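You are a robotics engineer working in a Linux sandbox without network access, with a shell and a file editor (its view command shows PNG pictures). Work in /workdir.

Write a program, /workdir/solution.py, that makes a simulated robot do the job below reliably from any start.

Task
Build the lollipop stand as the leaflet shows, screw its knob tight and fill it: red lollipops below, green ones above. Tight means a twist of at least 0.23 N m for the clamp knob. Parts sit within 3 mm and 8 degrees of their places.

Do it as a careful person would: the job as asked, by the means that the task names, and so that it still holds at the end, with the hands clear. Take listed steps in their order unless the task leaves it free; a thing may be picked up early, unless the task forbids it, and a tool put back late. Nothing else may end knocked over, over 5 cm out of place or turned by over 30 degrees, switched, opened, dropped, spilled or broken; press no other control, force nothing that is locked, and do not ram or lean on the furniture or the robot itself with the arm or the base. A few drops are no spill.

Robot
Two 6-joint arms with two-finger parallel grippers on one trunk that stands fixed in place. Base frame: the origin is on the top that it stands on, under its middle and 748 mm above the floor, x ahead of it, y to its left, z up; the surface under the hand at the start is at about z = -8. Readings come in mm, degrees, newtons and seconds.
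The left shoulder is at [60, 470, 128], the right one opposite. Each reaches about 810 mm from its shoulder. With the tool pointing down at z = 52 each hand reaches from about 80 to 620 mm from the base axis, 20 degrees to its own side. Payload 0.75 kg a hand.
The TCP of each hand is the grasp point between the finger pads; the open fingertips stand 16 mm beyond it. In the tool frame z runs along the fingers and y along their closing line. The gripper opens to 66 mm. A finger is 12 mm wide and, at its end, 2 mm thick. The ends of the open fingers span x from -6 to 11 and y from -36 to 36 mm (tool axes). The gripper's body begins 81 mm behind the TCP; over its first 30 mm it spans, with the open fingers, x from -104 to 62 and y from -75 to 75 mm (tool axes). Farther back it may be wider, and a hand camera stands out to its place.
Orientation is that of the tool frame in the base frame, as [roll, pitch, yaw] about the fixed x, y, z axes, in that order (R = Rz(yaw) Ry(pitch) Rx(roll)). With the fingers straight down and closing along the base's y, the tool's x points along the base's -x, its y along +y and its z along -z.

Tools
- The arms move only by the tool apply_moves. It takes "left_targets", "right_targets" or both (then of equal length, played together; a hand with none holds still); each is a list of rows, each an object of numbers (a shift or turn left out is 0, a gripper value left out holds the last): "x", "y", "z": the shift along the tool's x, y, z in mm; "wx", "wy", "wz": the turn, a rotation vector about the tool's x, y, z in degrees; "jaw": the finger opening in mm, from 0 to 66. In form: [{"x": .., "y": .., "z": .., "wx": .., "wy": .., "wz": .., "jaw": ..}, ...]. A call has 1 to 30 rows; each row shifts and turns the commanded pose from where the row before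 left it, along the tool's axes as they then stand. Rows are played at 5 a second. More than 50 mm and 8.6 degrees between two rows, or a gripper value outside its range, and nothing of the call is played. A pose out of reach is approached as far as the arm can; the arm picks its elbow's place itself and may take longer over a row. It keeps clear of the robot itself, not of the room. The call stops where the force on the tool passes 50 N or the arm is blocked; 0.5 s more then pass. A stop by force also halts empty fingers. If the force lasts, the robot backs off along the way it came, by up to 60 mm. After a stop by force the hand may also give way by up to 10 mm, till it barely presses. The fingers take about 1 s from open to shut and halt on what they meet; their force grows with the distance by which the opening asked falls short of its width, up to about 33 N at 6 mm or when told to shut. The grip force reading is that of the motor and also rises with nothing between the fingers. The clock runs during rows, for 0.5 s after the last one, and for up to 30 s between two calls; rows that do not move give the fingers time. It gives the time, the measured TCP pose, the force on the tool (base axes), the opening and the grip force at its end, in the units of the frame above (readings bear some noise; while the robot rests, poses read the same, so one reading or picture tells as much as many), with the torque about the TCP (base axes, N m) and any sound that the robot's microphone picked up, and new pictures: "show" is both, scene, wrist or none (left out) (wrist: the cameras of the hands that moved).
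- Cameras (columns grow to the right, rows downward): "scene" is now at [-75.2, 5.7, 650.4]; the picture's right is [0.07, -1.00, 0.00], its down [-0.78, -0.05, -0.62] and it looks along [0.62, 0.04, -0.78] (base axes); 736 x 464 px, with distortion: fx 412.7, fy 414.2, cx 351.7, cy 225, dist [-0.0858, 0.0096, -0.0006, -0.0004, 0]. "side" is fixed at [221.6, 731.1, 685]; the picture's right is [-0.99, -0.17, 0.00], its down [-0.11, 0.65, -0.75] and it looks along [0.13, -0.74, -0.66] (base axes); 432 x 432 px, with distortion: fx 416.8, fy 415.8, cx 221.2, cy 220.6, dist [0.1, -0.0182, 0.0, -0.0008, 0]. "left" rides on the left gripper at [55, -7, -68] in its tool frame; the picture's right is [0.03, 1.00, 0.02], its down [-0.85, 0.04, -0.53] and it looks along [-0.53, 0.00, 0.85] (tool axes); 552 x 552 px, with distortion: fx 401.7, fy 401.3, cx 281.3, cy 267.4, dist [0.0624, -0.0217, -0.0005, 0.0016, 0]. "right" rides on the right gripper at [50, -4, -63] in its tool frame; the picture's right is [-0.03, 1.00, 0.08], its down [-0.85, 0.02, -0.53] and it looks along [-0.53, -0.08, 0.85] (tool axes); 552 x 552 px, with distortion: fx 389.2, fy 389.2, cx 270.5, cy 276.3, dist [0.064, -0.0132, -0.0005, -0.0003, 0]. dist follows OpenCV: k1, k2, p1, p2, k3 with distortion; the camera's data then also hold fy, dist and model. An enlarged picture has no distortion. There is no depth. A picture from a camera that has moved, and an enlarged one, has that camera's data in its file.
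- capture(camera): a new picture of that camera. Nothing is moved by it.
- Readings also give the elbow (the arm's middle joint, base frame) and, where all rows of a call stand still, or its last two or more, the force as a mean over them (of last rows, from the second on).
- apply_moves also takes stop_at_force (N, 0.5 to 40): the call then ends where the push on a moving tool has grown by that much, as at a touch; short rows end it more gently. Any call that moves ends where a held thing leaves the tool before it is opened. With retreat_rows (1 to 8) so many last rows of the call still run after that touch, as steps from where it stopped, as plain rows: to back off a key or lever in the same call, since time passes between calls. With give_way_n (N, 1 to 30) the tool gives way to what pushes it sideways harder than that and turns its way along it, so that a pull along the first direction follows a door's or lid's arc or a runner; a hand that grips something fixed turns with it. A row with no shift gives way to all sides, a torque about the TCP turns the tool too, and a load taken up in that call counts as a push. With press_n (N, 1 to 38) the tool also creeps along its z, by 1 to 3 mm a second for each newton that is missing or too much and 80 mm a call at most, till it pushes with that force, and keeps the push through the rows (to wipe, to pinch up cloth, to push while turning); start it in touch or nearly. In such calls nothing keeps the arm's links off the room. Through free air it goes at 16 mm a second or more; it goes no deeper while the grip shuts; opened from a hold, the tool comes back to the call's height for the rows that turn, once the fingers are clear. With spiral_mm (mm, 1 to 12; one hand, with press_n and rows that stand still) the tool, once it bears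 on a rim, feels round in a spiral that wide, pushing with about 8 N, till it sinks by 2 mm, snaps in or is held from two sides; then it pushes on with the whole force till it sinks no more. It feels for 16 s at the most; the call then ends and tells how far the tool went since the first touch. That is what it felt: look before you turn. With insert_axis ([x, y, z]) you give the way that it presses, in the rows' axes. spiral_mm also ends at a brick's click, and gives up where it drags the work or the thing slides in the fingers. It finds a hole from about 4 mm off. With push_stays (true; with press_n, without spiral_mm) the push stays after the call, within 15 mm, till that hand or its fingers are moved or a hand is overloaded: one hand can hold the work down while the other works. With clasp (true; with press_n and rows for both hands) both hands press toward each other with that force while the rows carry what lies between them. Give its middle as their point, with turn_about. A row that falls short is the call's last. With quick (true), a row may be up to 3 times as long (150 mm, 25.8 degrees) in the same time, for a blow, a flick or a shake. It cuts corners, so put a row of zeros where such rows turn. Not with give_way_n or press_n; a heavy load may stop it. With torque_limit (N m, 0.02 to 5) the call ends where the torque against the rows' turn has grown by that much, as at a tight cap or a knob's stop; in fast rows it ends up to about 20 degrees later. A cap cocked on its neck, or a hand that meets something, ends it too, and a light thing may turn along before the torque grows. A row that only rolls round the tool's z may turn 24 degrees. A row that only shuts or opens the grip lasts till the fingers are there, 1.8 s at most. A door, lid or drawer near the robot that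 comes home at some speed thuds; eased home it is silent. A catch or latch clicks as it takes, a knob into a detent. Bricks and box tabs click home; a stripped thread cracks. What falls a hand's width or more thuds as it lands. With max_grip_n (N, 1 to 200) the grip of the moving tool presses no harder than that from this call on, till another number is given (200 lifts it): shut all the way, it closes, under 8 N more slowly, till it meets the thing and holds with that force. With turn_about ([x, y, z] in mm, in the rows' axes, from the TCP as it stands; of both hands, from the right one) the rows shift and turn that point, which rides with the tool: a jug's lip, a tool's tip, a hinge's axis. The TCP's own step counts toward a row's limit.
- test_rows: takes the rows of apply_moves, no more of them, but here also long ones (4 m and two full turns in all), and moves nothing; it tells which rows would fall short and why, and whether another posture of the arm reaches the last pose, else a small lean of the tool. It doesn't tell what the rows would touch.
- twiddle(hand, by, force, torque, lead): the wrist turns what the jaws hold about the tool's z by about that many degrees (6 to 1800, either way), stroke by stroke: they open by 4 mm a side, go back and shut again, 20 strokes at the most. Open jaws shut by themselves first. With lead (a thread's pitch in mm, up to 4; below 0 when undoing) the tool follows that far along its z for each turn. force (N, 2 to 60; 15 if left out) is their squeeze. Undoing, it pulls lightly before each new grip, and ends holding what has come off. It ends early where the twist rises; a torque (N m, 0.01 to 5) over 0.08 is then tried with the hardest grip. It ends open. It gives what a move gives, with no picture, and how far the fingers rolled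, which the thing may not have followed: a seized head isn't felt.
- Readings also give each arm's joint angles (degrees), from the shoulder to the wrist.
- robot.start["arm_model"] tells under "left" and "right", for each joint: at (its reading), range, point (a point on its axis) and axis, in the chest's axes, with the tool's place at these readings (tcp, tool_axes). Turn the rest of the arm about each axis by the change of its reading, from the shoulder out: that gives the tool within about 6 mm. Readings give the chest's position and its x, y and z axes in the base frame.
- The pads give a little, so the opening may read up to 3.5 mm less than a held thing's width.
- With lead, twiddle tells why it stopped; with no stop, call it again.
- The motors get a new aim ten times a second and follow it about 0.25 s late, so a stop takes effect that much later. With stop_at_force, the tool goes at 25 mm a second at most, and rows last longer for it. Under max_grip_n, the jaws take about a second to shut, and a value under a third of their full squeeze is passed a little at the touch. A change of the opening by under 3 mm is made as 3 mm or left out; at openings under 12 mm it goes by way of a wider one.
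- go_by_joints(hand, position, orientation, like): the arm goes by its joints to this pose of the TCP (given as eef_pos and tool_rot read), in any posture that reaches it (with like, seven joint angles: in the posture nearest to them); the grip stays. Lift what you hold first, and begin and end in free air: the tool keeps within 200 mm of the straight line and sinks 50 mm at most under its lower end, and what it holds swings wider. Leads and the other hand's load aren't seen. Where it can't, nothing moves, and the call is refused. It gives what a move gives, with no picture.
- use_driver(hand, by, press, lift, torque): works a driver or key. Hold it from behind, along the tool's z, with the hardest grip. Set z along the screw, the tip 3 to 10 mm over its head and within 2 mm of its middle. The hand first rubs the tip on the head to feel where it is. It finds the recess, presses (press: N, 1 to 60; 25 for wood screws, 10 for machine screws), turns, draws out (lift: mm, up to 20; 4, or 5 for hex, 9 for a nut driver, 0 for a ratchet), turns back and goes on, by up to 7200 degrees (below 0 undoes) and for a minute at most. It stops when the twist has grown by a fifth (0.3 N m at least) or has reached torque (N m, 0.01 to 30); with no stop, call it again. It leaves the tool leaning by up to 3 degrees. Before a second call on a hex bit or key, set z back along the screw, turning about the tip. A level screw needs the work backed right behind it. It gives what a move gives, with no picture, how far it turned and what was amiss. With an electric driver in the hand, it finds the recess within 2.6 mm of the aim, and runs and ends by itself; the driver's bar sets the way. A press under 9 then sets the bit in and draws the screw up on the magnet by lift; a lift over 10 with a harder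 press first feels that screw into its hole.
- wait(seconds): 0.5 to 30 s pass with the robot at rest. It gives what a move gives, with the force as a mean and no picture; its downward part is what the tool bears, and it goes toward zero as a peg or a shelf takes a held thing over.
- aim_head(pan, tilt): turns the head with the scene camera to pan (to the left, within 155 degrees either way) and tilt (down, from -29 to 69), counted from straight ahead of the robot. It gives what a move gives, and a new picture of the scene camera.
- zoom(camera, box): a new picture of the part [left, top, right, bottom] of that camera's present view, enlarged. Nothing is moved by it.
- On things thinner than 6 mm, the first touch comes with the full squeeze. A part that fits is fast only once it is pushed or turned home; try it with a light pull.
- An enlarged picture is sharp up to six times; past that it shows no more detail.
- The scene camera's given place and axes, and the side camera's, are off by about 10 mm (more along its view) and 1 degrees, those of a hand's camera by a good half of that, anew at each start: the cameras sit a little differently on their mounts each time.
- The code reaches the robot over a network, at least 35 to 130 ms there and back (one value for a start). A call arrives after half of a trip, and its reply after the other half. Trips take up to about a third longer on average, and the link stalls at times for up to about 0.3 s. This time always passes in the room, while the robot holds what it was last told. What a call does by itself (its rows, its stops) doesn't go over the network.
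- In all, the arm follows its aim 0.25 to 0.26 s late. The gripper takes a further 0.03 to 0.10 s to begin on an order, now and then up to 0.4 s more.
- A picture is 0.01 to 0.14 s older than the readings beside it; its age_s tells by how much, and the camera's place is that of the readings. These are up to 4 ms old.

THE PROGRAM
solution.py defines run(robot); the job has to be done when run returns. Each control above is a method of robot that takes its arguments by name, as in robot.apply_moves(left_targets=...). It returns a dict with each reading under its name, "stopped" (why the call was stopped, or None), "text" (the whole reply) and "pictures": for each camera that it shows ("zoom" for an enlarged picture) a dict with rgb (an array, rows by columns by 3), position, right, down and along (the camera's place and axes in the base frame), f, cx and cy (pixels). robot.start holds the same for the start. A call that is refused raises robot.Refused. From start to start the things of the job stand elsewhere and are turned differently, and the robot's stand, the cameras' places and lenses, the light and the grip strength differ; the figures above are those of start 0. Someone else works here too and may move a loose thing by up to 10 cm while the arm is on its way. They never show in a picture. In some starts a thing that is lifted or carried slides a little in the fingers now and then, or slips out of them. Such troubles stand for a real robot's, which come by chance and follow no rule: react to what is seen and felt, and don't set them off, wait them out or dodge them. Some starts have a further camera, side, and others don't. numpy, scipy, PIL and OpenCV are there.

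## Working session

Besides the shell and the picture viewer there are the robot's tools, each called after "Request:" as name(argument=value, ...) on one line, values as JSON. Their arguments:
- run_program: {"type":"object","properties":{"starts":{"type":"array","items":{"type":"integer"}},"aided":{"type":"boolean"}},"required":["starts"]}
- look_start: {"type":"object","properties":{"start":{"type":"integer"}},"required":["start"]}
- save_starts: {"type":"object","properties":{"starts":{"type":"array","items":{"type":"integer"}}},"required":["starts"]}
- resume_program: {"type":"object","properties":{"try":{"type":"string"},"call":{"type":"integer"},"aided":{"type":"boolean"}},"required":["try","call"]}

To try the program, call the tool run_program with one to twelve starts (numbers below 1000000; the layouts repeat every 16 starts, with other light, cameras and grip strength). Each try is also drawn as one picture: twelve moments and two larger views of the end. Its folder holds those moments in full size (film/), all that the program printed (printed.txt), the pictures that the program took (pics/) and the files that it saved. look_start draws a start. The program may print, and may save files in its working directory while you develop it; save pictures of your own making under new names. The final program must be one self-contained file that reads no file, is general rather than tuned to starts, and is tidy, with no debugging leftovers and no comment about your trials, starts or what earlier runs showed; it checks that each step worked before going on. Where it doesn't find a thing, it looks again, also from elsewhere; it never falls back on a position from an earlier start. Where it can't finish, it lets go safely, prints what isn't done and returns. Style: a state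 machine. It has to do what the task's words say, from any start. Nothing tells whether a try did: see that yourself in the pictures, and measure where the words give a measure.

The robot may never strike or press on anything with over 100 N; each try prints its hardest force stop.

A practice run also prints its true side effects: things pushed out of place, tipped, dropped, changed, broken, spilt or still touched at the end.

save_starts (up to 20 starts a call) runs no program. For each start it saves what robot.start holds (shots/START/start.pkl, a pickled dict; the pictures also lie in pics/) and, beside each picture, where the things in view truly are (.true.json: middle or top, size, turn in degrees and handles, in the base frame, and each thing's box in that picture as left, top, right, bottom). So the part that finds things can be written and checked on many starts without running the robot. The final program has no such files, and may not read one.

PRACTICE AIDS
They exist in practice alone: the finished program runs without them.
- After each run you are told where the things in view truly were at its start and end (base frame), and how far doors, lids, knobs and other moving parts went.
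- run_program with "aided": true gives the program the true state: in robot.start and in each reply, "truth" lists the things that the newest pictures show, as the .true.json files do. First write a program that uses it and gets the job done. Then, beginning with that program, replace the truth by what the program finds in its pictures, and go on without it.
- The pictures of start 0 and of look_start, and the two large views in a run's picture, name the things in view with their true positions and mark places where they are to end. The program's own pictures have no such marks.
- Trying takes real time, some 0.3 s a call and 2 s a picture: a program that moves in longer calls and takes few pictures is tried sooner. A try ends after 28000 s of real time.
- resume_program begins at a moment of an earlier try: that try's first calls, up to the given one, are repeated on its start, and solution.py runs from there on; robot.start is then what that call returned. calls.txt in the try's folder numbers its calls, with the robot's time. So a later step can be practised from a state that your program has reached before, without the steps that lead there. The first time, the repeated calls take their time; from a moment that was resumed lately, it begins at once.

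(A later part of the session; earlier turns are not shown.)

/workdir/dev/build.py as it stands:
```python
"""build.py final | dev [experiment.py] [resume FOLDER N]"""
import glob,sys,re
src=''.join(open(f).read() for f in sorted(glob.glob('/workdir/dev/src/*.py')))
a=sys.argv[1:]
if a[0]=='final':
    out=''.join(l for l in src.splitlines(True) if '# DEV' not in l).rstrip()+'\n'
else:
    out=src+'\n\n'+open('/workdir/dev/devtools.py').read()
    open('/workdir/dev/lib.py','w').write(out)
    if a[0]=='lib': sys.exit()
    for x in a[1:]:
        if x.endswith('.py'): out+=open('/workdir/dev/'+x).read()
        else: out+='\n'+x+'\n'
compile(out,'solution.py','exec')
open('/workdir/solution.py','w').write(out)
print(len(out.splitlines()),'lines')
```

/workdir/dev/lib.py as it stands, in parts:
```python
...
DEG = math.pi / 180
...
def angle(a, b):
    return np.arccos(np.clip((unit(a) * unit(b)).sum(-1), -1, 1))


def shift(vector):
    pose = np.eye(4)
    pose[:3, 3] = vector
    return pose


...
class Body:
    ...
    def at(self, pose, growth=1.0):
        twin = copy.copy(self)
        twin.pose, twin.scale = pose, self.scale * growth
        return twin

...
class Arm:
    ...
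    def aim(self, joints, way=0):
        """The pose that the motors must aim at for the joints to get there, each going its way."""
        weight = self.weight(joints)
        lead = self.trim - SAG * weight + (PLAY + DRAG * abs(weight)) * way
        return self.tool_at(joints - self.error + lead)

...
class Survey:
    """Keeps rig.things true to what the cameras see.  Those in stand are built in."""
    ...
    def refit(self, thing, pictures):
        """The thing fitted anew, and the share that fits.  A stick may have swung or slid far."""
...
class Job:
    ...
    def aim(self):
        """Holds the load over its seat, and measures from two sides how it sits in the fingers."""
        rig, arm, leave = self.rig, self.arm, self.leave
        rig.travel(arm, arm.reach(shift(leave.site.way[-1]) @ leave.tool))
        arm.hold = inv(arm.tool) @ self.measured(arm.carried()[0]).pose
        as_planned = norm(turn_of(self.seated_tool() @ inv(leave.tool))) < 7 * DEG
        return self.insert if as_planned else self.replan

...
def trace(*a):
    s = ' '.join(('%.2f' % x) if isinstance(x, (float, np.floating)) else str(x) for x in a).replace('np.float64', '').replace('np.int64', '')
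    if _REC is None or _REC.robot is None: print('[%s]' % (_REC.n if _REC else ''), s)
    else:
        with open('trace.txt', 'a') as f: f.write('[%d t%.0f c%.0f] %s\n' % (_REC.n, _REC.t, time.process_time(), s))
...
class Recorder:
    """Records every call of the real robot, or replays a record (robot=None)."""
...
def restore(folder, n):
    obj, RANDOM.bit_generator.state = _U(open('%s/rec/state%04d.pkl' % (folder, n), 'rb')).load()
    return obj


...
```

```bash
cd /workdir/runs; for d in 07[0-5]_* 080_*; do [ -f $d/trace.txt ] || continue; echo == $d; awk '/plan large tier/{f=1} f&&/plan large|\] grip|\] measured|SETBACK|\] spot/{print} /mounted large/{exit}' $d/trace.txt | sed -E 's/ t[0-9]+ c[0-9]+\]/]/; s/  +/ /g' | sed -E 's/takes.*tried [0-9.]+//' | cut -c1-190 | head -5; done 2>&1 | tail -130
```

```text
== 074_start119
[285] plan large tier  ('left', (0.01), array([150., 257., -5.]), array([-0.21, -0.53, -0.82])) ('left', (0.0), array([273., 46., 36.]), array([-0.32, -0.48, -0.82])) axis [-0.57 -0. -0.82] 
[290] spot [-0.83 -1.45 0. ] 0.52
[293] grip 30.90 32.21 32.40
[303] measured [ 0.68 1.88 -4.39] [ 0.26 -0.65 -0.28] 2 0.58
[326] measured [ 0.4 0.25 -0.1 ] [ 0.15 0.16 -0.06] 3 0.64
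== 074_start140
[143] plan large tier  ('left', 0.0, array([284., 302., -7.]), array([-0.04, -0.57, -0.82])) ('left', 0.0, array([295., 30., 33.]), array([-0.47, -0.32, -0.82])) axis [-0.57 -0. -0.82] width
[147] spot [0.55 0.93 0. ] 0.70
[150] grip 30.00 31.33 33.30
[159] measured [-0.99 -0.72 -0.27] [ 0.44 -0.3 0.54] 2 0.63
[188] measured [-0.74 0.78 -0.74] [-0.14 -0.12 -0.2 ] 3 0.69
== 074_start144
[184] plan large tier  ('left', (0.04), array([226., 252., -6.]), array([-0.49, -0.29, -0.82])) ('left', (0.04), array([290., 41., 31.]), array([-0.3 , -0.49, -0.82])) axis [-0.57 -0. -0.82]
[189] spot [0.51 0.28 0. ] 0.63
[192] grip 27.40 28.94 33.70
[202] measured [-0.79 -1.19 -0.38] [ 0.04 -0.28 0.22] 2 0.67
[227] measured [ 0.13 0.56 -1.11] [ 0.03 0.04 -0.05] 3 0.69
== 074_start145
[236] plan large tier  ('left', (0.04), array([172., 302., -8.]), array([-0.56, 0.12, -0.82])) ('left', (0.02), array([296., 107., 30.]), array([ 0.01, -0.57, -0.82])) axis [-0.57 -0. -0.82]
[241] spot [-0.17 0.25 0. ] 0.69
[244] grip 28.50 29.57 32.70
[257] measured [ 0.65 -1.07 -0.99] [ 0.76 0.2 -0.01] 3 0.65
[287] measured [-0.21 0.15 -0.63] [0.1 0. 0.07] 3 0.72
== 074_start146
[186] plan large tier  ('left', (0.0), array([180., 134., -3.]), array([-0.44, -0.37, -0.82])) ('left', (0.0), array([ 275., -116., 39.]), array([ 0.03, -0.57, -0.82])) axis [-0.57 -0. -0.82
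[190] spot [ 0.09 -0.02 0. ] 0.67
[193] grip 32.00 32.93 32.60
[205] measured [ 0.69 0.24 -6.4 ] [ 0.66 -0.21 0.8 ] 3 0.58
[240] measured [-1.02 0.54 -0.62] [ 0.06 -0.12 0.03] 3 0.70
== 074_start147
[191] plan large tier  ('left', (0.04), array([141., 247., -6.]), array([ 0.55, -0.16, -0.82])) ('left', (0.02), array([242., 30., 32.]), array([ 0.43, -0.38, -0.82])) axis [-0.57 -0. -0.82]
[196] spot [ 1.26 -0.56 0. ] 0.51
[201] grip 28.50 29.70 33.80
[213] measured [ 0.82 -0.43 0.06] [0.52 0.22 0.05] 3 0.47
[233] measured [ 0.04 0.48 -0.88] [ 0.39 -0.03 -0.07] 2 0.47
== 074_start15
[141] plan large tier  ('left', (0.0), array([198., 271., -9.]), array([-0.57, -0.04, -0.82])) ('left', (0.0), array([285., 96., 29.]), array([ 0.4 , 0.42, -0.82])) axis [-0.57 -0. -0.82] wi
[145] spot [-0.13 0.35 0. ] 0.52
[148] grip 29.20 30.46 32.70
[161] measured [-0.76 -0.86 -0.43] [0.01 0.19 0.01] 3 0.52
[188] measured [ 0.67 0.15 -0.5 ] [-0.14 -0.07 -0.27] 4 0.51
== 074_start162
[197] plan large tier  ('left', (0.0), array([179., 131., -3.]), array([-0.44, -0.36, -0.82])) ('left', (0.0), array([ 275., -119., 39.]), array([ 0.04, -0.57, -0.82])) axis [-0.57 -0. -0.82
[202] spot [0.23 0.13 0. ] 0.68
[207] grip 31.90 32.95 32.90
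[219] measured [ 0.78 -0.83 -0.59] [0.45 0.08 0.06] 3 0.66
[244] measured [ 0.29 0.44 -1.23] [ 0.18 -0.12 0.06] 3 0.71
== 075_start149
[181] plan large tier  ('left', (0.01), array([259., 463., -3.]), array([-0.24, 0.52, -0.82])) ('left', (0.01), array([282., 161., 35.]), array([ 0.4 , 0.41, -0.82])) axis [-0.57 -0. -0.82] 
[185] spot [0.05 0.5 0. ] 0.49
[188] grip 29.00 30.11 31.90
[200] measured [-0.17 -0.18 -1.03] [ 0.3 0.32 -0.5 ] 3 0.50
[225] measured [0.06 0.33 0.18] [ 0.12 0.18 -0.1 ] 4 0.53
== 075_start150
[141] plan large tier  ('left', (0.04), array([228., 161., -5.]), array([-0.1 , -0.56, -0.82])) ('left', (0.05), array([323., -77., 32.]), array([ 0.45, -0.35, -0.82])) axis [-0.57 -0. -0.82
[145] spot [0.4 0.36 0. ] 0.69
[148] grip 27.70 28.92 32.90
[160] measured [ 0.4 -0.44 -0.13] [-0.01 -0.17 -0.11] 3 0.57
[181] measured [-0.12 -0.13 -0.68] [-0.01 -0.05 -0.22] 3 0.56
== 075_start151
[226] plan large tier  ('left', (0.01), array([150., 257., -7.]), array([-0.21, -0.53, -0.82])) ('left', (0.0), array([273., 44., 35.]), array([-0.31, -0.48, -0.82])) axis [-0.57 -0. -0.82] 
[230] spot [-0.05 -0.58 0. ] 0.60
[237] grip 31.50 32.33 33.00
[247] measured [ 0.17 -1.05 0.28] [0.46 0.09 0.25] 2 0.57
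[286] measured [-0.64 0.75 -0.6 ] [ 0.09 -0.01 0.03] 3 0.64
== 075_start152
[142] plan large tier  ('left', (0.01), array([226., 197., -7.]), array([-0.15, -0.55, -0.82])) ('left', (0.01), array([340., -95., 32.]), array([ 0.09, -0.57, -0.82])) axis [-0.57 -0. -0.82
[146] spot [ 0.79 -1.92 0. ] 0.42
[149] grip 29.20 30.29 33.20
[161] measured [-1.01 -1.05 0.75] [ 0.02 -0.56 -0.45] 3 0.56
[195] measured [ 0.46 0.15 -0.47] [ 0.16 -0.01 -0.04] 3 0.64
== 075_start153
[179] plan large tier  ('left', (0.01), array([189., 282., -3.]), array([-0.33, -0.47, -0.82])) ('left', (0.01), array([310., 33., 36.]), array([-0.01, -0.57, -0.82])) axis [-0.57 -0. -0.82]
[183] spot [-0.15 -0.53 0. ] 0.49
[186] grip 28.20 29.78 32.80
[198] measured [ 0.4 -0.52 0.07] [-0.02 -0.22 -0.5 ] 3 0.63
[222] measured [ 0.57 0.3 -0.73] [ 0.22 -0.35 0.03] 3 0.66
== 075_start155
[143] plan large tier  ('left', (0.03), array([228., 313., -7.]), array([-0.23, -0.53, -0.82])) ('left', (0.04), array([318., -17., 30.]), array([-0.47, -0.33, -0.82])) axis [-0.57 -0. -0.82
[147] spot [0.36 0.22 0. ] 0.77
[150] grip 28.10 29.10 33.30
[158] measured [-0.63 0.08 -0.98] [ 0.5 -0.49 0.64] 2 0.57
[179] measured [ 0.11 0.16 -0.64] [-0.03 -0.23 -0.04] 3 0.65
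== 075_start156
[189] plan large tier  ('left', (0.0), array([283., 304., -7.]), array([-0.04, -0.57, -0.82])) ('left', (0.0), array([293., 33., 33.]), array([-0.48, -0.31, -0.82])) axis [-0.57 -0. -0.82] w
[193] spot [0.86 0.56 0. ] 0.72
[196] grip 30.00 31.30 32.90
[205] measured [-0.81 0.08 -0.72] [ 0.31 -0.24 0.19] 2 0.64
[226] measured [-0.22 -0.19 -0.6 ] [-0.13 -0.12 -0.14] 3 0.67
== 075_start157
[191] plan large tier  ('left', (0.03), array([171., 198., -5.]), array([-0.51, -0.27, -0.82])) ('left', (0.03), array([314., -25., 32.]), array([-0.42, -0.39, -0.82])) axis [-0.57 -0. -0.82
[196] spot [0.69 0.17 0. ] 0.72
[199] grip 28.30 29.34 33.20
[208] measured [-0.15 -0.96 -0.84] [ 0.38 -0.28 0.03] 2 0.64
[229] measured [-0.15 0.4 -0.65] [-0.16 -0.28 0.08] 3 0.72
== 075_start158
[233] plan large tier  ('left', (0.01), array([155., 190., -7.]), array([-0.28, -0.5 , -0.82])) ('left', (0.01), array([299., -1., 31.]), array([-0.39, -0.42, -0.82])) axis [-0.57 -0. -0.82]
[237] spot [ 0.34 -0.5 0. ] 0.51
[240] grip 28.70 29.91 30.80
[249] measured [ 0.72 -0.41 -0.14] [ 0.26 0.07 -0.11] 2 0.72
[275] measured [ 0.63 0.11 -1.15] [ 0.15 -0.34 0.11] 3 0.72
== 075_start161
[179] plan large tier  ('left', (0.06), array([176., 304., -7.]), array([-0.56, 0.12, -0.82])) ('left', (0.02), array([299., 109., 31.]), array([ 0.01, -0.57, -0.82])) axis [-0.57 -0. -0.82]
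[184] spot [-0.77 -0.6 0. ] 0.63
[187] grip 28.50 29.58 32.50
[200] measured [ 0.86 0.03 -0.2 ] [-0.03 0.03 -0.64] 3 0.56
[224] measured [-0.2 0.17 -1.12] [ 0.25 -0.01 0.16] 3 0.66
== 080_start208
[157] plan large tier  ('left', (0.04), array([219., 251., -7.]), array([-0.49, -0.29, -0.82])) ('left', (0.05), array([285., 41., 30.]), array([-0.31, -0.48, -0.82])) axis [-0.57 -0. -0.82]
[161] spot [0.43 0.77 0. ] 0.60
[164] grip 27.60 28.88 32.10
[173] measured [ 0.14 -0.65 -7.97] [-0.23 -0.46 0.34] 2 0.67
[194] measured [-0.15 -0.23 -0.55] [-0.04 0. -0.08] 3 0.71
```

```bash
cd /workdir/runs; grep -a "slipped out" */printed.txt | sed 's/printed.txt://' | sort | uniq -c | tail -50; echo; grep -a "left the tool" */printed.txt | cut -c1-110 | sort | uniq -c | tail -50
```

```text
      2 018_start5/The small tier has slipped out of the fingers.
      1 018_start7/The red has slipped out of the fingers.
      1 033_start138/The small tier has slipped out of the fingers.
      1 042_start119/The green has slipped out of the fingers.
      1 042_start119/The red has slipped out of the fingers.
      1 042_start15/The green has slipped out of the fingers.
      1 042_start164/The green has slipped out of the fingers.
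      3 042_start172/The red has slipped out of the fingers.
      2 046_start15/The red has slipped out of the fingers.
      1 046_start163/The red has slipped out of the fingers.
      2 046_start174/The red has slipped out of the fingers.
      1 067_start179/The green has slipped out of the fingers.
      1 068_start140/The green has slipped out of the fingers.
      1 068_start15/The green has slipped out of the fingers.
      2 074_start15/The green has slipped out of the fingers.
      1 075_start151/The green has slipped out of the fingers.
      2 075_start152/The green has slipped out of the fingers.
      1 077_start152/The green has slipped out of the fingers.
      1 079_start208/The large tier has slipped out of the fingers.
      1 079_start211/The green has slipped out of the fingers.
      1 079_start211/The red has slipped out of the fingers.
      1 079_start215/The green has slipped out of the fingers.
      1 079_start216/The red has slipped out of the fingers.
      1 079_start217/The red has slipped out of the fingers.
      1 079_start219/The red has slipped out of the fingers.
      1 080_start208/The red has slipped out of the fingers.

      2 018_start3/printed.txt:Setback in pick: the right arm stopped: stopped in row 1 (right hand): the held thing l
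      1 018_start5/printed.txt:Setback in pick: the left arm stopped: stopped in row 7 (left hand): the held thing lef
      1 018_start5/printed.txt:Setback in pick: the left arm stopped: stopped in row 9 (left hand): the held thing lef
      1 029_start1/printed.txt:Setback in pick: the left arm stopped: stopped in row 1 (left hand): the held thing lef
      1 033_start138/printed.txt:Setback in pick: the right arm stopped: stopped in row 6 (right hand): the held thing
      1 042_start119/printed.txt:Setback in aim: the right arm stopped: stopped in row 8 (right hand): the held thing 
      1 042_start119/printed.txt:Setback in pick: the left arm stopped: stopped in row 6 (left hand): the held thing l
      1 042_start15/printed.txt:Setback in insert: the left arm stopped: stopped in row 7 (left hand): the held thing 
      1 042_start164/printed.txt:Setback in pick: the left arm stopped: stopped in row 7 (left hand): the held thing l
      1 042_start172/printed.txt:Setback in aim: the left arm stopped: stopped in row 5 (left hand): the held thing le
      1 042_start172/printed.txt:Setback in insert: the left arm stopped: stopped in row 8 (left hand): the held thing
      1 042_start172/printed.txt:Setback in insert: the right arm stopped: stopped in row 6 (right hand): the held thi
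      1 042_start172/printed.txt:Setback in look: the right arm stopped: stopped in row 18 (right hand): the held thin
      2 046_start148/printed.txt:Setback in pick: the left arm stopped: stopped in row 1 (left hand): the held thing l
      1 046_start148/printed.txt:Setback in pick: the right arm stopped: stopped in row 1 (right hand): the held thing
      5 046_start15/printed.txt:Setback in pick: the left arm stopped: stopped in row 1 (left hand): the held thing le
      1 046_start162/printed.txt:Setback in pick: the left arm stopped: stopped in row 1 (left hand): the held thing l
      1 046_start163/printed.txt:Setback in aim: the left arm stopped: stopped in row 8 (left hand): the held thing le
      2 046_start163/printed.txt:Setback in drag: the right arm stopped: stopped in row 1 (right hand): the held thing
      2 046_start163/printed.txt:Setback in pick: the right arm stopped: stopped in row 1 (right hand): the held thing
      1 046_start163/printed.txt:Setback in pick: the right arm stopped: stopped in row 2 (right hand): the held thing
      1 046_start166/printed.txt:Setback in pick: the left arm stopped: stopped in row 2 (left hand): the held thing l
      1 046_start166/printed.txt:Setback in pick: the right arm stopped: stopped in row 1 (right hand): the held thing
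      1 046_start166/printed.txt:Setback in pick: the right arm stopped: stopped in row 2 (right hand): the held thing
      1 046_start166/printed.txt:Setback in pick: the right arm stopped: stopped in row 5 (right hand): the held thing
      1 046_start174/printed.txt:Setback in pick: the left arm stopped: stopped in row 1 (left hand): the held thing l
      1 046_start174/printed.txt:Setback in pick: the right arm stopped: stopped in row 3 (right hand): the held thing
      1 046_start179/printed.txt:Setback in drag: the left arm stopped: stopped in row 1 (left hand): the held thing l
      1 057_start166/printed.txt:stopped in row 1 (right hand): the held thing left the tool; the commanded pose is no
      1 061_start119/printed.txt:green the right arm stopped: stopped in row 1 (right hand): the held thing left the t
      1 061_start15/printed.txt:green the left arm stopped: stopped in row 1 (left hand): the held thing left the tool
      1 061_start162/printed.txt:green the left arm stopped: stopped in row 1 (left hand): the held thing left the too
      1 061_start162/printed.txt:green the right arm stopped: stopped in row 1 (right hand): the held thing left the t
      1 061_start162/printed.txt:red the left arm stopped: stopped in row 1 (left hand): the held thing left the tool;
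      1 061_start162/printed.txt:red the right arm stopped: stopped in row 1 (right hand): the held thing left the too
      1 062_start119/printed.txt:red the left arm stopped: stopped in row 2 (left hand): the held thing left the tool;
      1 079_start208/printed.txt:Setback in look: the left arm stopped: stopped in row 6 (left hand): the held thing l
```

```bash
cd /workdir/dev; nproc; python build.py lib; cat > t65.py <<'EOF'
# collect (thing, pictures, around) of every refit in 'aim' of the given runs
import sys,glob,re,io,contextlib
from lib import *
import lib
class Got(BaseException): pass
def collect(folder):
    f='/workdir/runs/'+folder; out=[]
    ns=[int(re.match(r'\[(\d+)',l).group(1)) for l in open(f+'/trace.txt') if 'STATE aim' in l]
    for n in ns:
        Recorder(None,f,n)
        try: job=restore(f,n)
        except Exception as e: continue
        if job.resume!='aim': continue
        def grab(self,thing,pictures):
            out.append((folder,n,self,thing,pictures)); raise Got()
        old=Survey.refit; Survey.refit=grab
        try:
            with contextlib.redirect_stdout(io.StringIO()): job.aim()
        except Got: pass
        except BaseException as e: pass
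        Survey.refit=old
    return out
if __name__=='__main__':
  for folder in sys.argv[1:]:
    seen=Counter()
    for folder,n,survey,thing,pictures in collect(folder):
        seen[thing.kind]+=1
        if seen[thing.kind]>1: continue
        with contextlib.redirect_stdout(io.StringIO()):
            true,s0=survey.refit(thing,pictures); row=[]
            for up in (4,8,11,14,17,20):
                t=time.process_time()
                found,s=survey.refit(true.at(shift(up*Z)@true.pose),pictures)
                row.append('%2d: %4.1f %3.0fd %.2f %.1fs'%(up,norm(found.place-true.place),angle(found.axis,true.axis)/DEG,s,time.process_time()-t))
        print(folder,n,'%-10s'%thing.kind,'%.2f'%s0,' | '.join(row),flush=True)
EOF
export OMP_NUM_THREADS=1; time (for d in 080_start208 075_start149 075_start152 074_start147; do timeout 400 python t65.py $d > /tmp/o_$d.txt 2>&1 & done; wait); cat /tmp/o_0*.txt
```

```text
2
074_start147 202 large tier 0.47  4:  0.0   0d 0.47 0.2s |  8:  0.1   0d 0.47 0.2s | 11:  0.0   0d 0.46 0.2s | 14:  0.0   0d 0.46 0.2s | 17:  0.1   0d 0.45 0.2s | 20:  0.5   1d 0.28 0.2s
074_start147 262 sleeve     0.67  4:  0.1   1d 0.65 0.0s |  8:  0.5   1d 0.63 0.0s | 11:  0.7   1d 0.64 0.0s | 14:  0.6   1d 0.65 0.0s | 17:  0.8   1d 0.63 0.0s | 20: 17.3   1d 0.22 0.0s
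074_start147 330 small tier 0.62  4:  0.0   0d 0.62 0.2s |  8:  0.1   0d 0.62 0.2s | 11:  0.1   0d 0.60 0.2s | 14:  0.1   0d 0.59 0.1s | 17:  3.1   1d 0.36 0.2s | 20:  2.5   1d 0.35 0.1s
074_start147 390 knob       0.55  4:  0.7   0d 0.56 0.0s |  8:  4.0   0d 0.40 0.0s | 11: 10.8   0d 0.34 0.0s | 14: 11.7   0d 0.25 0.0s | 17: 14.4   0d 0.29 0.0s | 20: 24.4   0d 0.35 0.0s
074_start147 761 red        0.61  4:  0.4   0d 0.60 0.5s |  8:  3.2   2d 0.53 0.5s | 11:  8.5   0d 0.46 0.5s | 14: 10.9   1d 0.44 0.5s | 17:  7.1   5d 0.48 0.5s | 20:  9.7   5d 0.41 0.5s
074_start147 1107 green      0.69  4:  0.2   0d 0.70 0.3s |  8:  0.5   0d 0.65 0.3s | 11:  3.1   1d 0.47 0.3s | 14:  0.2   0d 0.67 0.3s | 17:  7.1   4d 0.36 0.3s | 20: 22.0   1d 0.29 0.3s
075_start149 189 large tier 0.50  4:  0.0   0d 0.51 0.2s |  8:  0.2   0d 0.50 0.2s | 11:  0.1   0d 0.49 0.2s | 14:  0.1   0d 0.50 0.2s | 17:  0.1   0d 0.41 0.1s | 20: 16.3   5d 0.16 0.1s
075_start149 273 sleeve     0.72  4:  0.1   0d 0.71 0.0s |  8:  0.2   0d 0.72 0.0s | 11:  0.1   0d 0.71 0.0s | 14:  0.2   0d 0.72 0.0s | 17:  0.2   0d 0.71 0.0s | 20:  0.2   1d 0.63 0.0s
075_start149 337 small tier 0.55  4:  0.1   0d 0.54 0.2s |  8:  0.1   0d 0.54 0.2s | 11:  0.1   0d 0.53 0.2s | 14:  0.1   0d 0.52 0.2s | 17:  0.1   0d 0.53 0.2s | 20:  3.8   3d 0.27 0.1s
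075_start149 399 knob       0.60  4:  0.2   0d 0.57 0.0s |  8:  0.1   0d 0.57 0.0s | 11:  0.1   0d 0.55 0.0s | 14:  6.8   0d 0.29 0.0s | 17: 11.3   0d 0.32 0.0s | 20: 20.8   0d 0.26 0.0s
075_start149 771 red        0.63  4:  0.3   0d 0.61 0.4s |  8:  7.6   0d 0.46 0.4s | 11:  8.8   0d 0.44 0.4s | 14:  0.5   0d 0.66 0.4s | 17:  4.8   3d 0.47 0.4s | 20: 10.5   2d 0.37 0.4s
075_start149 1097 green      0.69  4:  0.1   0d 0.70 0.3s |  8:  2.0   2d 0.46 0.3s | 11:  9.7   1d 0.42 0.3s | 14:  4.4   3d 0.50 0.3s | 17:  6.8   5d 0.45 0.3s | 20:  8.9   2d 0.44 0.3s
075_start152 150 large tier 0.56  4:  0.1   0d 0.56 0.2s |  8:  0.1   0d 0.56 0.2s | 11:  0.0   0d 0.55 0.2s | 14:  0.0   0d 0.55 0.2s | 17:  0.3   0d 0.53 0.2s | 20:  0.1   0d 0.54 0.2s
075_start152 230 sleeve     0.63  4:  0.9   0d 0.60 0.0s |  8:  0.7   1d 0.60 0.0s | 11:  0.7   1d 0.60 0.0s | 14:  1.4   0d 0.59 0.0s | 17:  1.6   0d 0.57 0.0s | 20: 39.8   9d 0.38 0.0s
075_start152 295 small tier 0.56  4:  0.1   0d 0.56 0.2s |  8:  0.1   0d 0.55 0.2s | 11:  0.2   0d 0.56 0.2s | 14:  0.1   0d 0.55 0.2s | 17:  0.2   0d 0.53 0.2s | 20:  6.3   7d 0.30 0.2s
075_start152 361 knob       0.62  4:  0.1   0d 0.61 0.0s |  8:  0.0   0d 0.62 0.0s | 11:  0.1   0d 0.61 0.0s | 14:  4.1   0d 0.43 0.0s | 17: 25.6   0d 0.36 0.0s | 20: 25.8   0d 0.37 0.0s
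075_start152 696 red        0.70  4:  0.1   0d 0.72 0.6s |  8:  0.4   0d 0.67 0.5s | 11: 10.0   0d 0.43 0.5s | 14: 10.6   0d 0.42 0.5s | 17:  4.2   3d 0.48 0.6s | 20: 20.2   1d 0.35 0.5s
075_start152 1003 green      0.66  4:  0.9   1d 0.69 0.3s |  8:  1.9   1d 0.59 0.2s | 11:  8.8   0d 0.44 0.2s | 14:  2.1  19d 0.46 0.3s | 17: 15.3   0d 0.33 0.2s | 20: 19.4   1d 0.29 0.2s
080_start208 165 large tier 0.67  4:  0.1   0d 0.67 0.2s |  8:  0.0   0d 0.67 0.2s | 11:  0.1   0d 0.66 0.2s | 14:  0.1   0d 0.65 0.2s | 17:  2.3   3d 0.37 0.2s | 20:  1.0   1d 0.48 0.2s
080_start208 233 sleeve     0.59  4:  0.3   1d 0.60 0.0s |  8:  0.6   1d 0.63 0.0s | 11:  0.4   2d 0.59 0.0s | 14:  1.4   3d 0.47 0.0s | 17: 15.9   0d 0.31 0.0s | 20: 19.8   0d 0.31 0.0s
080_start208 299 small tier 0.63  4:  0.1   0d 0.63 0.2s |  8:  0.1   0d 0.62 0.2s | 11:  0.1   0d 0.61 0.2s | 14:  0.1   0d 0.61 0.1s | 17:  0.2   0d 0.58 0.1s | 20:  6.5   7d 0.26 0.1s
080_start208 396 knob       0.55  4:  0.1   0d 0.53 0.0s |  8:  0.1   0d 0.54 0.0s | 11:  0.1   0d 0.54 0.0s | 14: 12.4   0d 0.26 0.0s | 17: 19.0   0d 0.31 0.0s | 20: 26.8   0d 0.28 0.0s
080_start208 791 red        0.67  4:  0.2   0d 0.68 0.4s |  8:  0.7   0d 0.62 0.4s | 11:  1.6   0d 0.57 0.4s | 14:  0.3   0d 0.67 0.4s | 17:  4.8   4d 0.40 0.4s | 20: 20.3   1d 0.28 0.4s
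080_start208 1059 green      0.63  4:  0.4   0d 0.63 0.3s |  8:  8.3   1d 0.44 0.3s | 11:  7.4   2d 0.43 0.3s | 14:  8.0   1d 0.43 0.2s | 17:  6.9   4d 0.45 0.3s | 20:  9.6   6d 0.37 0.3s
real	0m45.853s
user	1m24.397s
sys	0m2.651s
```

```bash
cd /workdir/dev; cat src/40_pictures.py src/50_rig.py; sed -n 1,281p src/30_arm.py
```

```text
# ---------------------------------------------------------------------------- pictures

# hue and its tolerance in degrees, least and most saturation
COLOURS = {"red": (-2, 22, 0.5, 1), "green": (120, 45, 0.42, 1), "blue": (215, 30, 0.45, 1),
           "yellow": (48, 15, 0.6, 1), "wood": (31, 18, 0.2, 0.7), "white": (0, 180, 0, 0.35),
           "metal": (0, 180, 0, 0.6)}


def is_colour(rgb, colour):
    """Which pixels of an image have the colour."""
    hue, tolerance, least, most = COLOURS[colour]
    hsv = cv2.cvtColor(rgb.astype(np.float32) + 3, cv2.COLOR_RGB2HSV)
    return ((abs((hsv[..., 0] - hue + 180) % 360 - 180) <= tolerance)
            & (hsv[..., 1] >= least) & (hsv[..., 1] <= most))


class Picture:
    """An image with its camera's lens and pose."""

    def __init__(self, data, pose=None, screens=(), arm=None):
        self.rgb = cv2.GaussianBlur(np.ascontiguousarray(data["rgb"]), (0, 0), 0.7)
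        self.size = np.array(self.rgb.shape[1::-1])
        self.focal = np.array([data["f"], data.get("fy", data["f"])])
        self.centre = np.array([data["cx"], data["cy"]]) - 0.5
        self.bend = np.array(data.get("dist", np.zeros(5)), float)
        self.screens = Crowd(screens)   # the robot's bodies as they stood in the view
        if pose is None:
            pose = shift(data["position"])
            axes = np.array([data["right"], data["down"], data["along"]]).T
            pose[:3, :3] = Rotation.from_matrix(axes).as_matrix()
        self.pose, self.arm = pose, arm

    @property
    def eye(self):
        return self.pose[:3, 3]

    def distorted(self, flat):
        x, y = flat[..., :1], flat[..., 1:]
        k1, k2, p1, p2, k3 = self.bend
        r = np.minimum(x * x + y * y, 3)
        return (flat * (1 + r * (k1 + r * (k2 + r * k3)) + 2 * (p1 * y + p2 * x))
                + r * np.array([p2, p1]))

    def pixels(self, points, pose=None):
        local = put(inv(self.pose if pose is None else pose), points)
        flat = np.clip(local[..., :2] / np.maximum(local[..., 2:], 1e-3), -4, 4)
        return self.distorted(flat) * self.focal + self.centre

    def bearings(self, pixels):
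        """Unit vectors through the pixels, in the camera's axes."""
        bent = (np.asarray(pixels, float) - self.centre) / self.focal
        flat = bent.copy()
        for _ in range(12):
            flat += bent - self.distorted(flat)
        return unit(np.concatenate([flat, np.ones_like(flat[..., :1])], -1))

    def on_level(self, bearings, height):
        """Where the bearings meet the level plane at that height."""
        rays = bearings @ self.pose[:3, :3].T
        return self.eye + rays * (height - self.eye[2]) / np.minimum(rays[..., 2:], -1e-3)

    def covers(self, points, border=2, pose=None):
        pixels = self.pixels(points, pose)
        return ((pixels >= border) & (pixels <= self.size - 1 - border)).all(-1)

    def shows(self, points, around):
        """Which of the points are in the picture, hidden neither by the robot nor by the crowd."""
        return (self.covers(points) & ~self.screens.hides(self.eye, points, 2)
                & ~around.hides(self.eye, points))

    def colours(self, points):
        """The colours that show at a two-dimensional array of points."""
        return cv2.remap(self.rgb, self.pixels(points).astype(np.float32), None, cv2.INTER_LINEAR,
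                         borderMode=cv2.BORDER_REPLICATE).astype(np.float32)


def find_heads(picture, colour, height, tolerance=0.25):
    """Bearings of the round patches that are as large as a lollipop's head at that height."""
    mask = is_colour(picture.rgb, colour).astype(np.uint8)
    found = []
    for contour in cv2.findContours(mask, cv2.RETR_EXTERNAL, cv2.CHAIN_APPROX_NONE)[0]:
        pixels = contour[:, 0]
        rim = picture.bearings(pixels[((pixels > 0) & (pixels < picture.size - 1)).all(1)])
        while len(rim) >= 14:
            circle = best_circle(picture, rim, height, tolerance)
            if circle is None:
                break
            middle, on_it = circle
            inside = picture.pixels(unit(rim[on_it] * 3 + middle), np.eye(4)).round().astype(int)
            inside = np.clip(inside, 0, picture.size - 1)
            if mask[inside[:, 1], inside[:, 0]].mean() > 0.7:
                found.append(middle)
            rim = rim[~on_it]
    return found


def best_circle(picture, rim, height, tolerance):
    """The middle of the head-sized circle that most of the rim's bearings lie on, and which do."""
    pixel = rim[:, 2].mean() ** 1.5 / picture.focal[0]
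    wanted = HEAD / norm(picture.on_level(unit(rim.mean(0)), height) - picture.eye)
    stride = min(len(rim) / 3, 1.6 * wanted / pixel)
    picks = RANDOM.uniform(0, len(rim), 150) + stride * RANDOM.uniform(0.6, 1.2, (3, 150)).cumsum(0)
    a, b, c = rim[picks.astype(int) % len(rim)]
    middles = unit(np.cross(b - a, c - a))
    middles *= np.sign(middles[:, 2:])
    radii = angle(middles, a)
    slack = max(0.7 * pixel, 0.06 * wanted)
    votes = abs(np.arccos(np.clip(middles @ rim.T, -1, 1)) - radii[:, None]) < slack
    votes[abs((radii + pixel / 2) / wanted - 1) > tolerance] = False
    on_it = votes[votes.sum(1).argmax()]
    for _ in range(3):
        if on_it.sum() < 12:
            return None
        middle = unit(np.linalg.lstsq(rim[on_it], np.ones(on_it.sum()), rcond=None)[0])
        radius = angle(rim[on_it], middle).mean()
        on_it = abs(angle(rim, middle) - radius) < 1.4 * slack
    fits = abs((radius + pixel / 2) / wanted - 1) < tolerance
    return (middle, on_it) if fits and on_it.sum() * pixel > 2.7 * radius else None


# ------------------------------------------------------------------- the robot as a whole

BERTH = 10.0    # kept free, beyond the margins, on the way through the air


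class Rig:
    """Both arms and the cameras, and the bodies that the arms must keep clear of."""

    def __init__(self, robot):
        self.robot = robot
        self.arms = left, right = Arm(robot, "left"), Arm(robot, "right")
        left.other, right.other = right, left
        self.table = Body("table", shift(-6 * Z))
        self.room = [self.table, Body("room", np.eye(4))]
        self.room += [Body("mount", arm.shoulder) for arm in self.arms]
        self.things = []
        self.tried = []     # tool poses at which a grip has been tried
        self.head = Picture(robot.aim_head(pan=0, tilt=60)["pictures"]["scene"])

    @property
    def level(self):
        """The height of the table's top."""
        return self.table.place[2]

    def nearest(self, place):
        return min(self.arms, key=lambda arm: norm(arm.shoulder[:3, 3] - place))

    def obstacles(self, arm, more=()):
        other = arm.other
        return Crowd([*self.room, *self.things, *other.bodies(), *other.carried(), *more])

    def clearance(self, arm, joints, obstacles, enough=BERTH):
        """The free room round the arm and its load, toward the room and its own upper arm."""
        *moving, forearm, upper_arm = arm.bodies(joints)
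        hand = Crowd(moving + arm.carried(joints))
        enough = hand.gap(Crowd([upper_arm]), hand.gap(obstacles, enough))
        return Crowd([forearm]).gap(obstacles, enough)

    def routes(self, arm, goal):
        """Lists of joint angles that lead the arm to the goal clear of everything."""
        obstacles, start = self.obstacles(arm), arm.joints
        ends = [(end, self.clearance(arm, end, obstacles) - 1) for end in (start, goal)]
        if ends[1][1] < -2:
            return

        def free(a, b):
            stations = np.linspace(a, b, math.ceil(norm(b - a) / (2 * DEG)) + 2)
            for joints in RANDOM.permutation(stations):
                wanted = min(BERTH, *(room + 0.4 * norm(joints - end) / DEG for end, room in ends))
                if self.clearance(arm, joints, obstacles) < wanted:
                    return False
            return True

        def raised(joints, noise):
            """Joint angles with the hand higher and drawn in toward the shoulder."""
            via = joints + RANDOM.normal(size=6) * noise
            via[1:3] += RANDOM.uniform(0.1, 1) * (PARKED - joints)[1:3] * RANDOM.uniform(0.5, 1, 2)
            via[1] -= RANDOM.uniform(0, 15) * DEG
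            return np.clip(via, LOWEST + arm.error, HIGHEST + arm.error)

        if free(start, goal):
            yield [start, goal]
        firsts, seconds = [start], [goal]
        for noise in np.linspace(0, 30 * DEG, 100):
            if free(start, first := raised(start, noise)):
                firsts.append(first)
                if free(first, goal):
                    yield [start, first, goal]
            if free(second := raised(goal, noise), goal):
                seconds.append(second)
                if free(start, second):
                    yield [start, second, goal]
            if min(len(firsts), len(seconds)) > 1 and free(firsts[-1], seconds[-1]):
                yield [start, firsts[-1], seconds[-1], goal]

    def travel(self, arm, goal):
        if abs(goal - arm.joints).max() < 0.7 * DEG:
            return
        if not arm.anchored:
            arm.anchor()
        path = next(filter(arm.allows, itertools.islice(self.routes(arm, goal), 12)), None)
        if path is None:
            arm.anchored = False
            raise Setback(f"no free way for the {arm.side} arm")
        arm.trim = np.zeros(6)
        for leg in zip(path, path[1:]):
            arm.follow(leg, FAST)
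        trace("  travel miss", (arm.tool - arm.tool_at(goal))[:3, 3]) if norm((arm.tool - arm.tool_at(goal))[:3, 3]) > 6 else 0  # DEV
        if norm((arm.tool - arm.tool_at(goal))[:3, 3]) > BERTH:
            arm.anchor()
            arm.follow([arm.joints, goal], SLOW)

    def withdraw(self, arm):
        """Draws a hand out into free air: a load straight up, empty fingers backward."""
        way, obstacles = Z if arm.load else -arm.tool[:3, 2], self.obstacles(arm)
        goal, widest = None, self.clearance(arm, arm.joints, obstacles)
        for length in range(10, 170, 10):
            pose = shift(length * way) @ arm.tool
            joints = arm.reach(pose, -2 * DEG)
            if joints is None or widest >= BERTH:
                break
            room = self.clearance(arm, joints, obstacles)
            if room > widest:
                goal, widest = pose, room
            elif room < min(widest - 1, 1):
                break
        if goal is not None:
            arm.slide(goal)

    def park(self):
        for arm in sorted(self.arms, key=lambda arm: -arm.tool[2, 3]):
            self.travel(arm, PARKED)

    def developed(self, data, arm):
        """A picture just taken by a hand's camera or, with no arm, by the head's."""
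        screens = arm.bodies()[:2] if arm else []
        screens += [body for other in self.arms if other is not arm for body in other.bodies()]
        return Picture(data, arm.tool @ arm.camera if arm else self.head.pose, screens, arm)

    def picture(self, arm=None):
        name = arm.side if arm else "scene"
        return self.developed(self.robot.capture(camera=name)["pictures"][name], arm)

    def close_up(self, place, radius, arm=None):
        """A new, enlarged picture of a ball round the place."""
        lens = arm.lens if arm else self.head
        ways = unit(np.array(list(itertools.product((-1, 0, 1), repeat=3))))
        pixels = lens.pixels(place + radius * ways, arm.tool @ arm.camera if arm else None)
        low = np.clip(pixels.min(0), 0, lens.size - 40).astype(int)
        high = np.clip(pixels.max(0) + 1, low + 40, lens.size).astype(int)
        reply = self.robot.zoom(camera=arm.side if arm else "scene", box=np.r_[low, high].tolist())
        return self.developed(reply["pictures"]["zoom"], arm)

    def viewpoint(self, arm, points, ranges, slopes, eyes=(), more=(), subject=None, count=25):
        """Free joint angles from which the arm's camera sees the points well, with a rating.

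        The view should cross those from the other eyes, and keep clear of more bodies."""
        obstacles = self.obstacles(arm, more)
        things = [body for body in self.things if body.kind != "headroom" and body is not subject]
        screens = Crowd([*things, *arm.other.bodies(), *more])
        middle, options = points.mean(0), []
        for _ in range(60 * count):
            slope, heading = RANDOM.uniform(*slopes) * DEG, RANDOM.uniform(0, 2 * math.pi)
            sight = put(turn(Z * heading) @ turn(Y * slope), X)
            eye = middle - RANDOM.uniform(*ranges) * sight
            camera = pointing(eye, sight) @ turn(Z * RANDOM.uniform(0, 2 * math.pi))
            camera = camera @ turn(-X * RANDOM.uniform(0, 18) * DEG)
            joints = arm.reach(camera @ inv(arm.camera), 3 * DEG)
            if joints is None or self.clearance(arm, joints, obstacles, 2 * BERTH) < 2 * BERTH:
                continue
            seen = arm.lens.covers(points, 25, camera) & ~screens.hides(eye, points)
            seen &= ~Crowd(arm.bodies(joints)[:2]).hides(eye, points, 2)
            effort = 0.04 * abs(joints - arm.joints).max()
            crossing = min([0.8] + [norm(np.cross(sight, unit(middle - other))) for other in eyes])
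            options.append((seen.mean() - (0.8 - crossing) - effort, joints))
            if len(options) == count:
                break
        return max(options, key=lambda option: option[0], default=(-math.inf, None))


# -------------------------------------------------------------------------------- arms

UPPER_ARM = np.array([59.55, 0, 300])
FOREARM, HAND = 300.0, 199.7
LOWEST = np.array([-120, -75, 20, -170, 14, -170]) * DEG
HIGHEST = np.array([120, 66, 170, 170, 122, 170]) * DEG
PARKED = np.array([0, -25, 90, 0, 100, 0]) * DEG
SAG = np.array([0, 0.145, 0.11, 0.53, 0.16, 1.0]) * DEG     # for each N m of weight
DRAG = np.array([0, 0.085, 0.062, 0.05, 0.06, 0]) * DEG     # by friction, for each N m
PLAY = 0.14 * DEG                                           # by friction, with no weight
FAST, SLOW, GENTLE = 36.0, 9.0, 3.0                         # mm a row
TOUCH, LIGHT, FIRM, FULL = 0.7, 1.75, 3.5, 200              # N of grip
SERVO = 3.0                                                 # N for each mm that the jaws fall short


class Arm:
    """One arm.  Its joint angles and poses are the true ones, as far as calibration knows."""

    def __init__(self, robot, side):
        self.robot, self.side, self.other = robot, side, None
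        self.nominal = shift([60, 470 if side == "left" else -470, 127.9])
        self.shoulder = self.nominal    # the readings keep to the nominal one
        self.signs = np.array([-1, 1, 1, -1, 1, -1]) if side == "left" else np.ones(6)
        self.error = np.zeros(6)        # true joint angles less those read
        self.trim = np.zeros(6)         # what the motors have lately fallen short by
        self.load = self.hold = None    # the body in the fingers, and its pose in the tool frame
        self.pinch = None               # the opening that the jaws aim at in a light grip
        self.note(robot.start)
        self.command = self.tool        # the pose that the motors aim at
        self.anchored = False           # whether that is known exactly
        self.lens = Picture(robot.start["pictures"][side])
        self.camera = inv(self.tool) @ self.lens.pose

    def note(self, reply):
        pose = shift(reply[self.side + "_eef_pos"])
        pose[:3, :3] = Rotation.from_euler("xyz", reply[self.side + "_tool_rot"], True).as_matrix()
        self.read = np.delete(reply[self.side + "_joint angles"], 2) * self.signs * DEG
        finer = self.solve(self.shoulder @ inv(self.nominal) @ pose)
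        if finer is not None and abs(finer - self.read).max() < DEG:
            self.read = finer
        self.opening = reply[self.side + "_grip_width"]
        self.squeeze = reply[self.side + "_finger_force"]
        if self.pinch:      # a light grip reads noisily, but shows in the opening as well
            short = min(SERVO * (self.opening - self.pinch), 4 * self.squeeze)
            self.squeeze = (self.squeeze + short) / 2
        self.reply = reply

    @property
    def joints(self):
        return self.read + self.error

    @property
    def tool(self):
        return self.tool_at(self.joints)

    def frames(self, joints):
        """The pose of the link behind each joint."""
        frames, pose = [], self.shoulder
        steps = (0, 0, UPPER_ARM, FOREARM * Z, 0, 0)
        for step, axis, value in zip(steps, (Z, Y, Y, Z, Y, Z), joints):
            link = turn(axis * value)
            link[:3, 3] = step
            pose = pose @ link
            frames.append(pose)
        return frames

    def tool_at(self, joints):
        return self.frames(joints)[5] @ shift(HAND * Z)

    def solve(self, pose):
        pose = inv(self.shoulder) @ pose
        wrist = pose[:3, 3] - HAND * pose[:3, 2]
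        upper, crook = norm(UPPER_ARM), math.atan2(UPPER_ARM[0], UPPER_ARM[2])
        cosine = (wrist @ wrist - upper ** 2 - FOREARM ** 2) / (2 * upper * FOREARM)
        if abs(cosine) > 1:
            return None
        waist, bend = math.atan2(wrist[1], wrist[0]), math.acos(cosine)
        lean = (math.atan2(math.hypot(wrist[0], wrist[1]), wrist[2])
                - math.atan2(FOREARM * math.sin(bend), upper + FOREARM * cosine))
        rest = turn(-Y * (lean + bend)) @ turn(-Z * waist) @ pose
        return np.array([waist, lean - crook, bend + crook, math.atan2(rest[1, 2], rest[0, 2]),
                         math.atan2(math.hypot(rest[0, 2], rest[1, 2]), rest[2, 2]),
                         math.atan2(rest[2, 1], -rest[2, 0])])

    def leeway(self, joints):
        """How far the nearest joint limit is."""
        return min((joints - self.error - LOWEST).min(), (HIGHEST - joints + self.error).min())

    def reach(self, pose, leeway=0.0):
        """The joint angles for a tool pose, or None."""
        joints = self.solve(pose)
        return None if joints is None or self.leeway(joints) < leeway else joints

    def bodies(self, joints=None, opening=None):
        """The hand, its fingers and camera, the forearm and the upper arm."""
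        frames = self.frames(self.joints if joints is None else joints)
        tool = frames[5] @ shift(HAND * Z)
        half = Y * (self.opening if opening is None else opening) / 2
        return [Body("left finger", tool @ shift(half)), Body("right finger", tool @ shift(-half)),
                Body("hand", tool), Body("camera", tool @ self.camera),
                Body("forearm", frames[2]), Body("upper arm", frames[1])]

    def carried(self, joints=None):
        """The load as a list of bodies."""
        tool = self.tool if joints is None else self.tool_at(joints)
        return [self.load.at(tool @ self.hold)] if self.load else []

    def weight(self, joints):
        """The torque of the arm's own weight at each joint, in N m."""
        frames = self.frames(joints)
        masses = ((1, 0.79, (22, 0, 207)), (2, 0.32, (0, 0, 106)), (3, 0.41, (0, 0, -49)),
                  (4, 0.115, (0, 0, 47)), (5, 0.84, (-17, 0, 102)))
        torques = []
        for joint, (frame, axis) in enumerate(zip(frames, (2, 1, 1, 2, 1, 2))):
            lever = sum(mass * (put(frames[link], np.array(middle)) - frame[:3, 3])
                        for link, mass, middle in masses if link >= joint)
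            torques.append(9.81e-3 * (frame[1, axis] * lever[0] - frame[0, axis] * lever[1]))
        return np.array(torques)

    def send(self, rows, **options):
        """Plays up to 30 rows.  Tells why they were cut short, if they were."""
        reply = self.robot.apply_moves(**{self.side + "_targets": rows}, **options)
        for arm in (self, self.other):
            arm.note(reply)
            if reply["stopped"]:    # the motors of both arms now aim to stay where they are
                arm.command, arm.anchored = arm.aim(arm.joints), False
        if "out of reach" in reply["text"]:
            self.command, self.anchored = self.tool_at(self.read), False
            return "a pose is out of its reach"
        return reply["stopped"]

    def play(self, poses, pause=0):
        """Makes the motors aim at the poses in turn, and then rest for so many rows."""
        for first in range(0, len(poses), 29):
            felt = self.squeeze > TOUCH
            rows, self.command = rows_through(self.command, poses[first:first + 29])
            if why := self.send(rows + [{"x": 0}] * pause):
                raise Setback(f"the {self.side} arm stopped: {why}")
            if self.load and felt and self.squeeze <= TOUCH:
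                raise Setback(f"the {self.side} fingers no longer feel the {self.load.kind}")

    def allows(self, path):
        """Whether the robot's own check lets the arm go through the joint angles."""
        lengths = np.cumsum([0, *norm(np.diff(path, axis=0), axis=1)])
        stations = np.array([np.interp(np.linspace(0, lengths[-1], 30), lengths, column)
                             for column in np.transpose(path)]).T
        rows, _ = rows_through(self.command, [self.aim(joints) for joints in stations])
        reply = self.robot.test_rows(**{self.side + "_targets": rows})
        trace("  oracle", reply["text"][-220:]) if "fall short" in reply["text"] else 0  # DEV
        return "fall short" not in reply["text"]

    def anchor(self):
        """In free air: makes the motors aim at a known pose, where the arm is."""
        self.trim = np.zeros(6)
        aim = self.aim(self.joints)
        pose = self.nominal @ inv(self.shoulder) @ aim
        turns = Rotation.from_matrix(pose[:3, :3]).as_euler("xyz", True)
        self.note(self.robot.go_by_joints(
            hand=self.side, position=pose[:3, 3].tolist(), orientation=turns.tolist(),
            like=np.insert(self.read * self.signs / DEG, 2, 0).tolist()))
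        self.command, self.anchored = aim, True

    def follow(self, path, speed):
        """Goes through the joint angles, leading each joint by its sag and its friction."""
        dense = np.vstack([np.linspace(a, b, math.ceil(abs(b - a).max() / (3 * DEG)), False)
                           for a, b in zip(path, path[1:])] + [path[-1]])
        poses = [self.tool_at(joints) for joints in dense]
        lengths = [max(norm(b[:3, 3] - a[:3, 3]), 230 * norm(b[:3, :3] - a[:3, :3]), 250 * swing)
                   for a, b, swing in zip(poses, poses[1:], abs(np.diff(dense, axis=0)).max(1))]
        lengths = np.cumsum([0] + lengths)
        count = math.ceil(lengths[-1] / speed) + 2
        strides = np.cumsum([min(k + 1, count - k, 3) for k in range(count)])
        stations = np.array([np.interp(strides / strides[-1] * lengths[-1], lengths, column)
                             for column in dense.T]).T
        ways = np.clip(np.diff(stations, axis=0, prepend=dense[:1]) / (0.01 * DEG), -1, 1)
        aims = [self.command]
        for joints, way in zip(stations, ways):
            aims += poses_between(aims[-1], self.aim(joints, way), 48, 8.4 * DEG)
        self.play(aims[1:], 1)

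    def aim(self, joints, way=0):
        """The pose that the motors must aim at for the joints to get there, each going its way."""
        weight = self.weight(joints)
        lead = self.trim - SAG * weight + (PLAY + DRAG * abs(weight)) * way
        return self.tool_at(joints - self.error + lead)

    def line(self, start, goal, leeway=-3 * DEG):
        """Joint angles along the straight way between two tool poses, or None."""
        poses = [start, *poses_between(start, goal, 8, 4 * DEG)]
        path = [self.reach(pose, leeway) for pose in poses]
        if any(joints is None for joints in path) or abs(np.diff(path, axis=0)).max() > 25 * DEG:
            return None
        return path

    def slide(self, goal, speed=SLOW):
        """Goes straight to a tool pose."""
        path = self.line(self.tool, goal)
        if path is None:
            raise Setback(f"the {self.side} arm cannot go straight there")
        self.follow(path, speed)
        return path[-1]

    def settle(self, goal, speed=SLOW):
        """Goes straight to a tool pose in free air, and learns what it falls short by."""
        wanted = self.slide(goal, speed)
        self.trim = np.clip(self.trim + 0.7 * (wanted - self.joints), -1.5 * DEG, 1.5 * DEG)

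    def arrive(self, goal, back, tolerance):
        """Comes to a tool pose from the way back, and again till it meets it."""
        self.settle(shift(10 * back) @ goal)
        for limit in (tolerance, tolerance, 1.5 * tolerance, 3.5):
            self.settle(goal, GENTLE)
            miss = self.tool[:3, 3] - goal[:3, 3]
            trace("  arrive", miss, turn_of(self.tool @ inv(goal)) / DEG)  # DEV
            if not self.load and self.squeeze > LIGHT:      # the open fingers are bent aside
                goal = shift(2 * Z) @ goal
            elif norm(miss - 0.5 * (miss @ back) * back) < limit:
                return
            self.slide(shift(8 * back) @ goal)
        raise Setback(f"the {self.side} hand does not get to its place")

    def grip(self, opening, pinch=None, **options):
        self.pinch = pinch
        self.send([{"jaw": float(np.clip(opening, 0, 66))}], **options)
        trace("  grip stop", self.reply["stopped"][:70], self.opening, self.squeeze) if self.reply["stopped"] and "held thing" not in self.reply["stopped"] else 0  # DEV

    def clasp(self, width):
        """Takes a soft thing lightly and lifts it a little.  Gives the tool's pose at the grip.

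        The jaws move by 3 mm at least, so they open between tries that each go a millimetre
        farther.  They are asked to stay wider than they get: if they halt short of the opening
        asked, the robot bears down, and if they halt just there, it takes them for empty."""
        self.grip(width + 5)
        for _ in range(20):
            gripped = self.tool
            self.grip(self.opening - 2.1, self.opening - 3)
            if self.squeeze > LIGHT:
                self.grip(self.opening + 1, self.pinch)
                trace("  on table", self.opening, self.squeeze)  # DEV
                self.slide(shift(6 * Z) @ gripped, GENTLE)
                trace("  lifted", self.opening, self.squeeze, (self.tool - gripped)[:3, 3])  # DEV
                if self.squeeze > 0.75 * LIGHT:     # or else the fingertips only rubbed the table
                    break
                self.slide(shift(1.5 * Z) @ gripped, GENTLE)
            if self.opening < width - 5:
                break
            self.grip(self.opening + 5)
            self.grip(self.opening - 3)
        return gripped

    def holds(self, width):
        return self.squeeze > TOUCH and width - 5 < self.opening < width + 3

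    def roll(self, turned):
        """Turns the last joint alone."""
        self.play([self.command @ turn(Z * turned)])

    @property
    def twist(self):
        """The torque against a roll to the right, with the wrist's own friction, in N m."""
        return -self.tool_at(self.read)[:3, 2] @ self.reply[self.side + "_ft_torque"]


def poses_between(start, goal, stride, swing):
    """Poses along the straight way after the start, no farther apart than stride and swing."""
    step = np.r_[goal[:3, 3] - start[:3, 3], turn_of(goal @ inv(start))]
    count = math.ceil(max(norm(step[:3]) / stride, norm(step[3:]) / swing, 1))
    return [nudged(start, step * (k + 1) / count) for k in range(count)]


def rows_through(aim, poses):
    """Rows from the aim through the poses, rounded as the robot rounds them, and their end."""
    rows = []
    for pose in poses:
        move = inv(aim) @ pose
        step, swing = move[:3, 3].round(1), (turn_of(move) / DEG).round(2)
        aim = aim @ shift(step) @ turn(swing * DEG)
        rows.append(dict(zip(("x", "y", "z", "wx", "wy", "wz"), np.r_[step, swing].tolist())))
    return rows, aim
```

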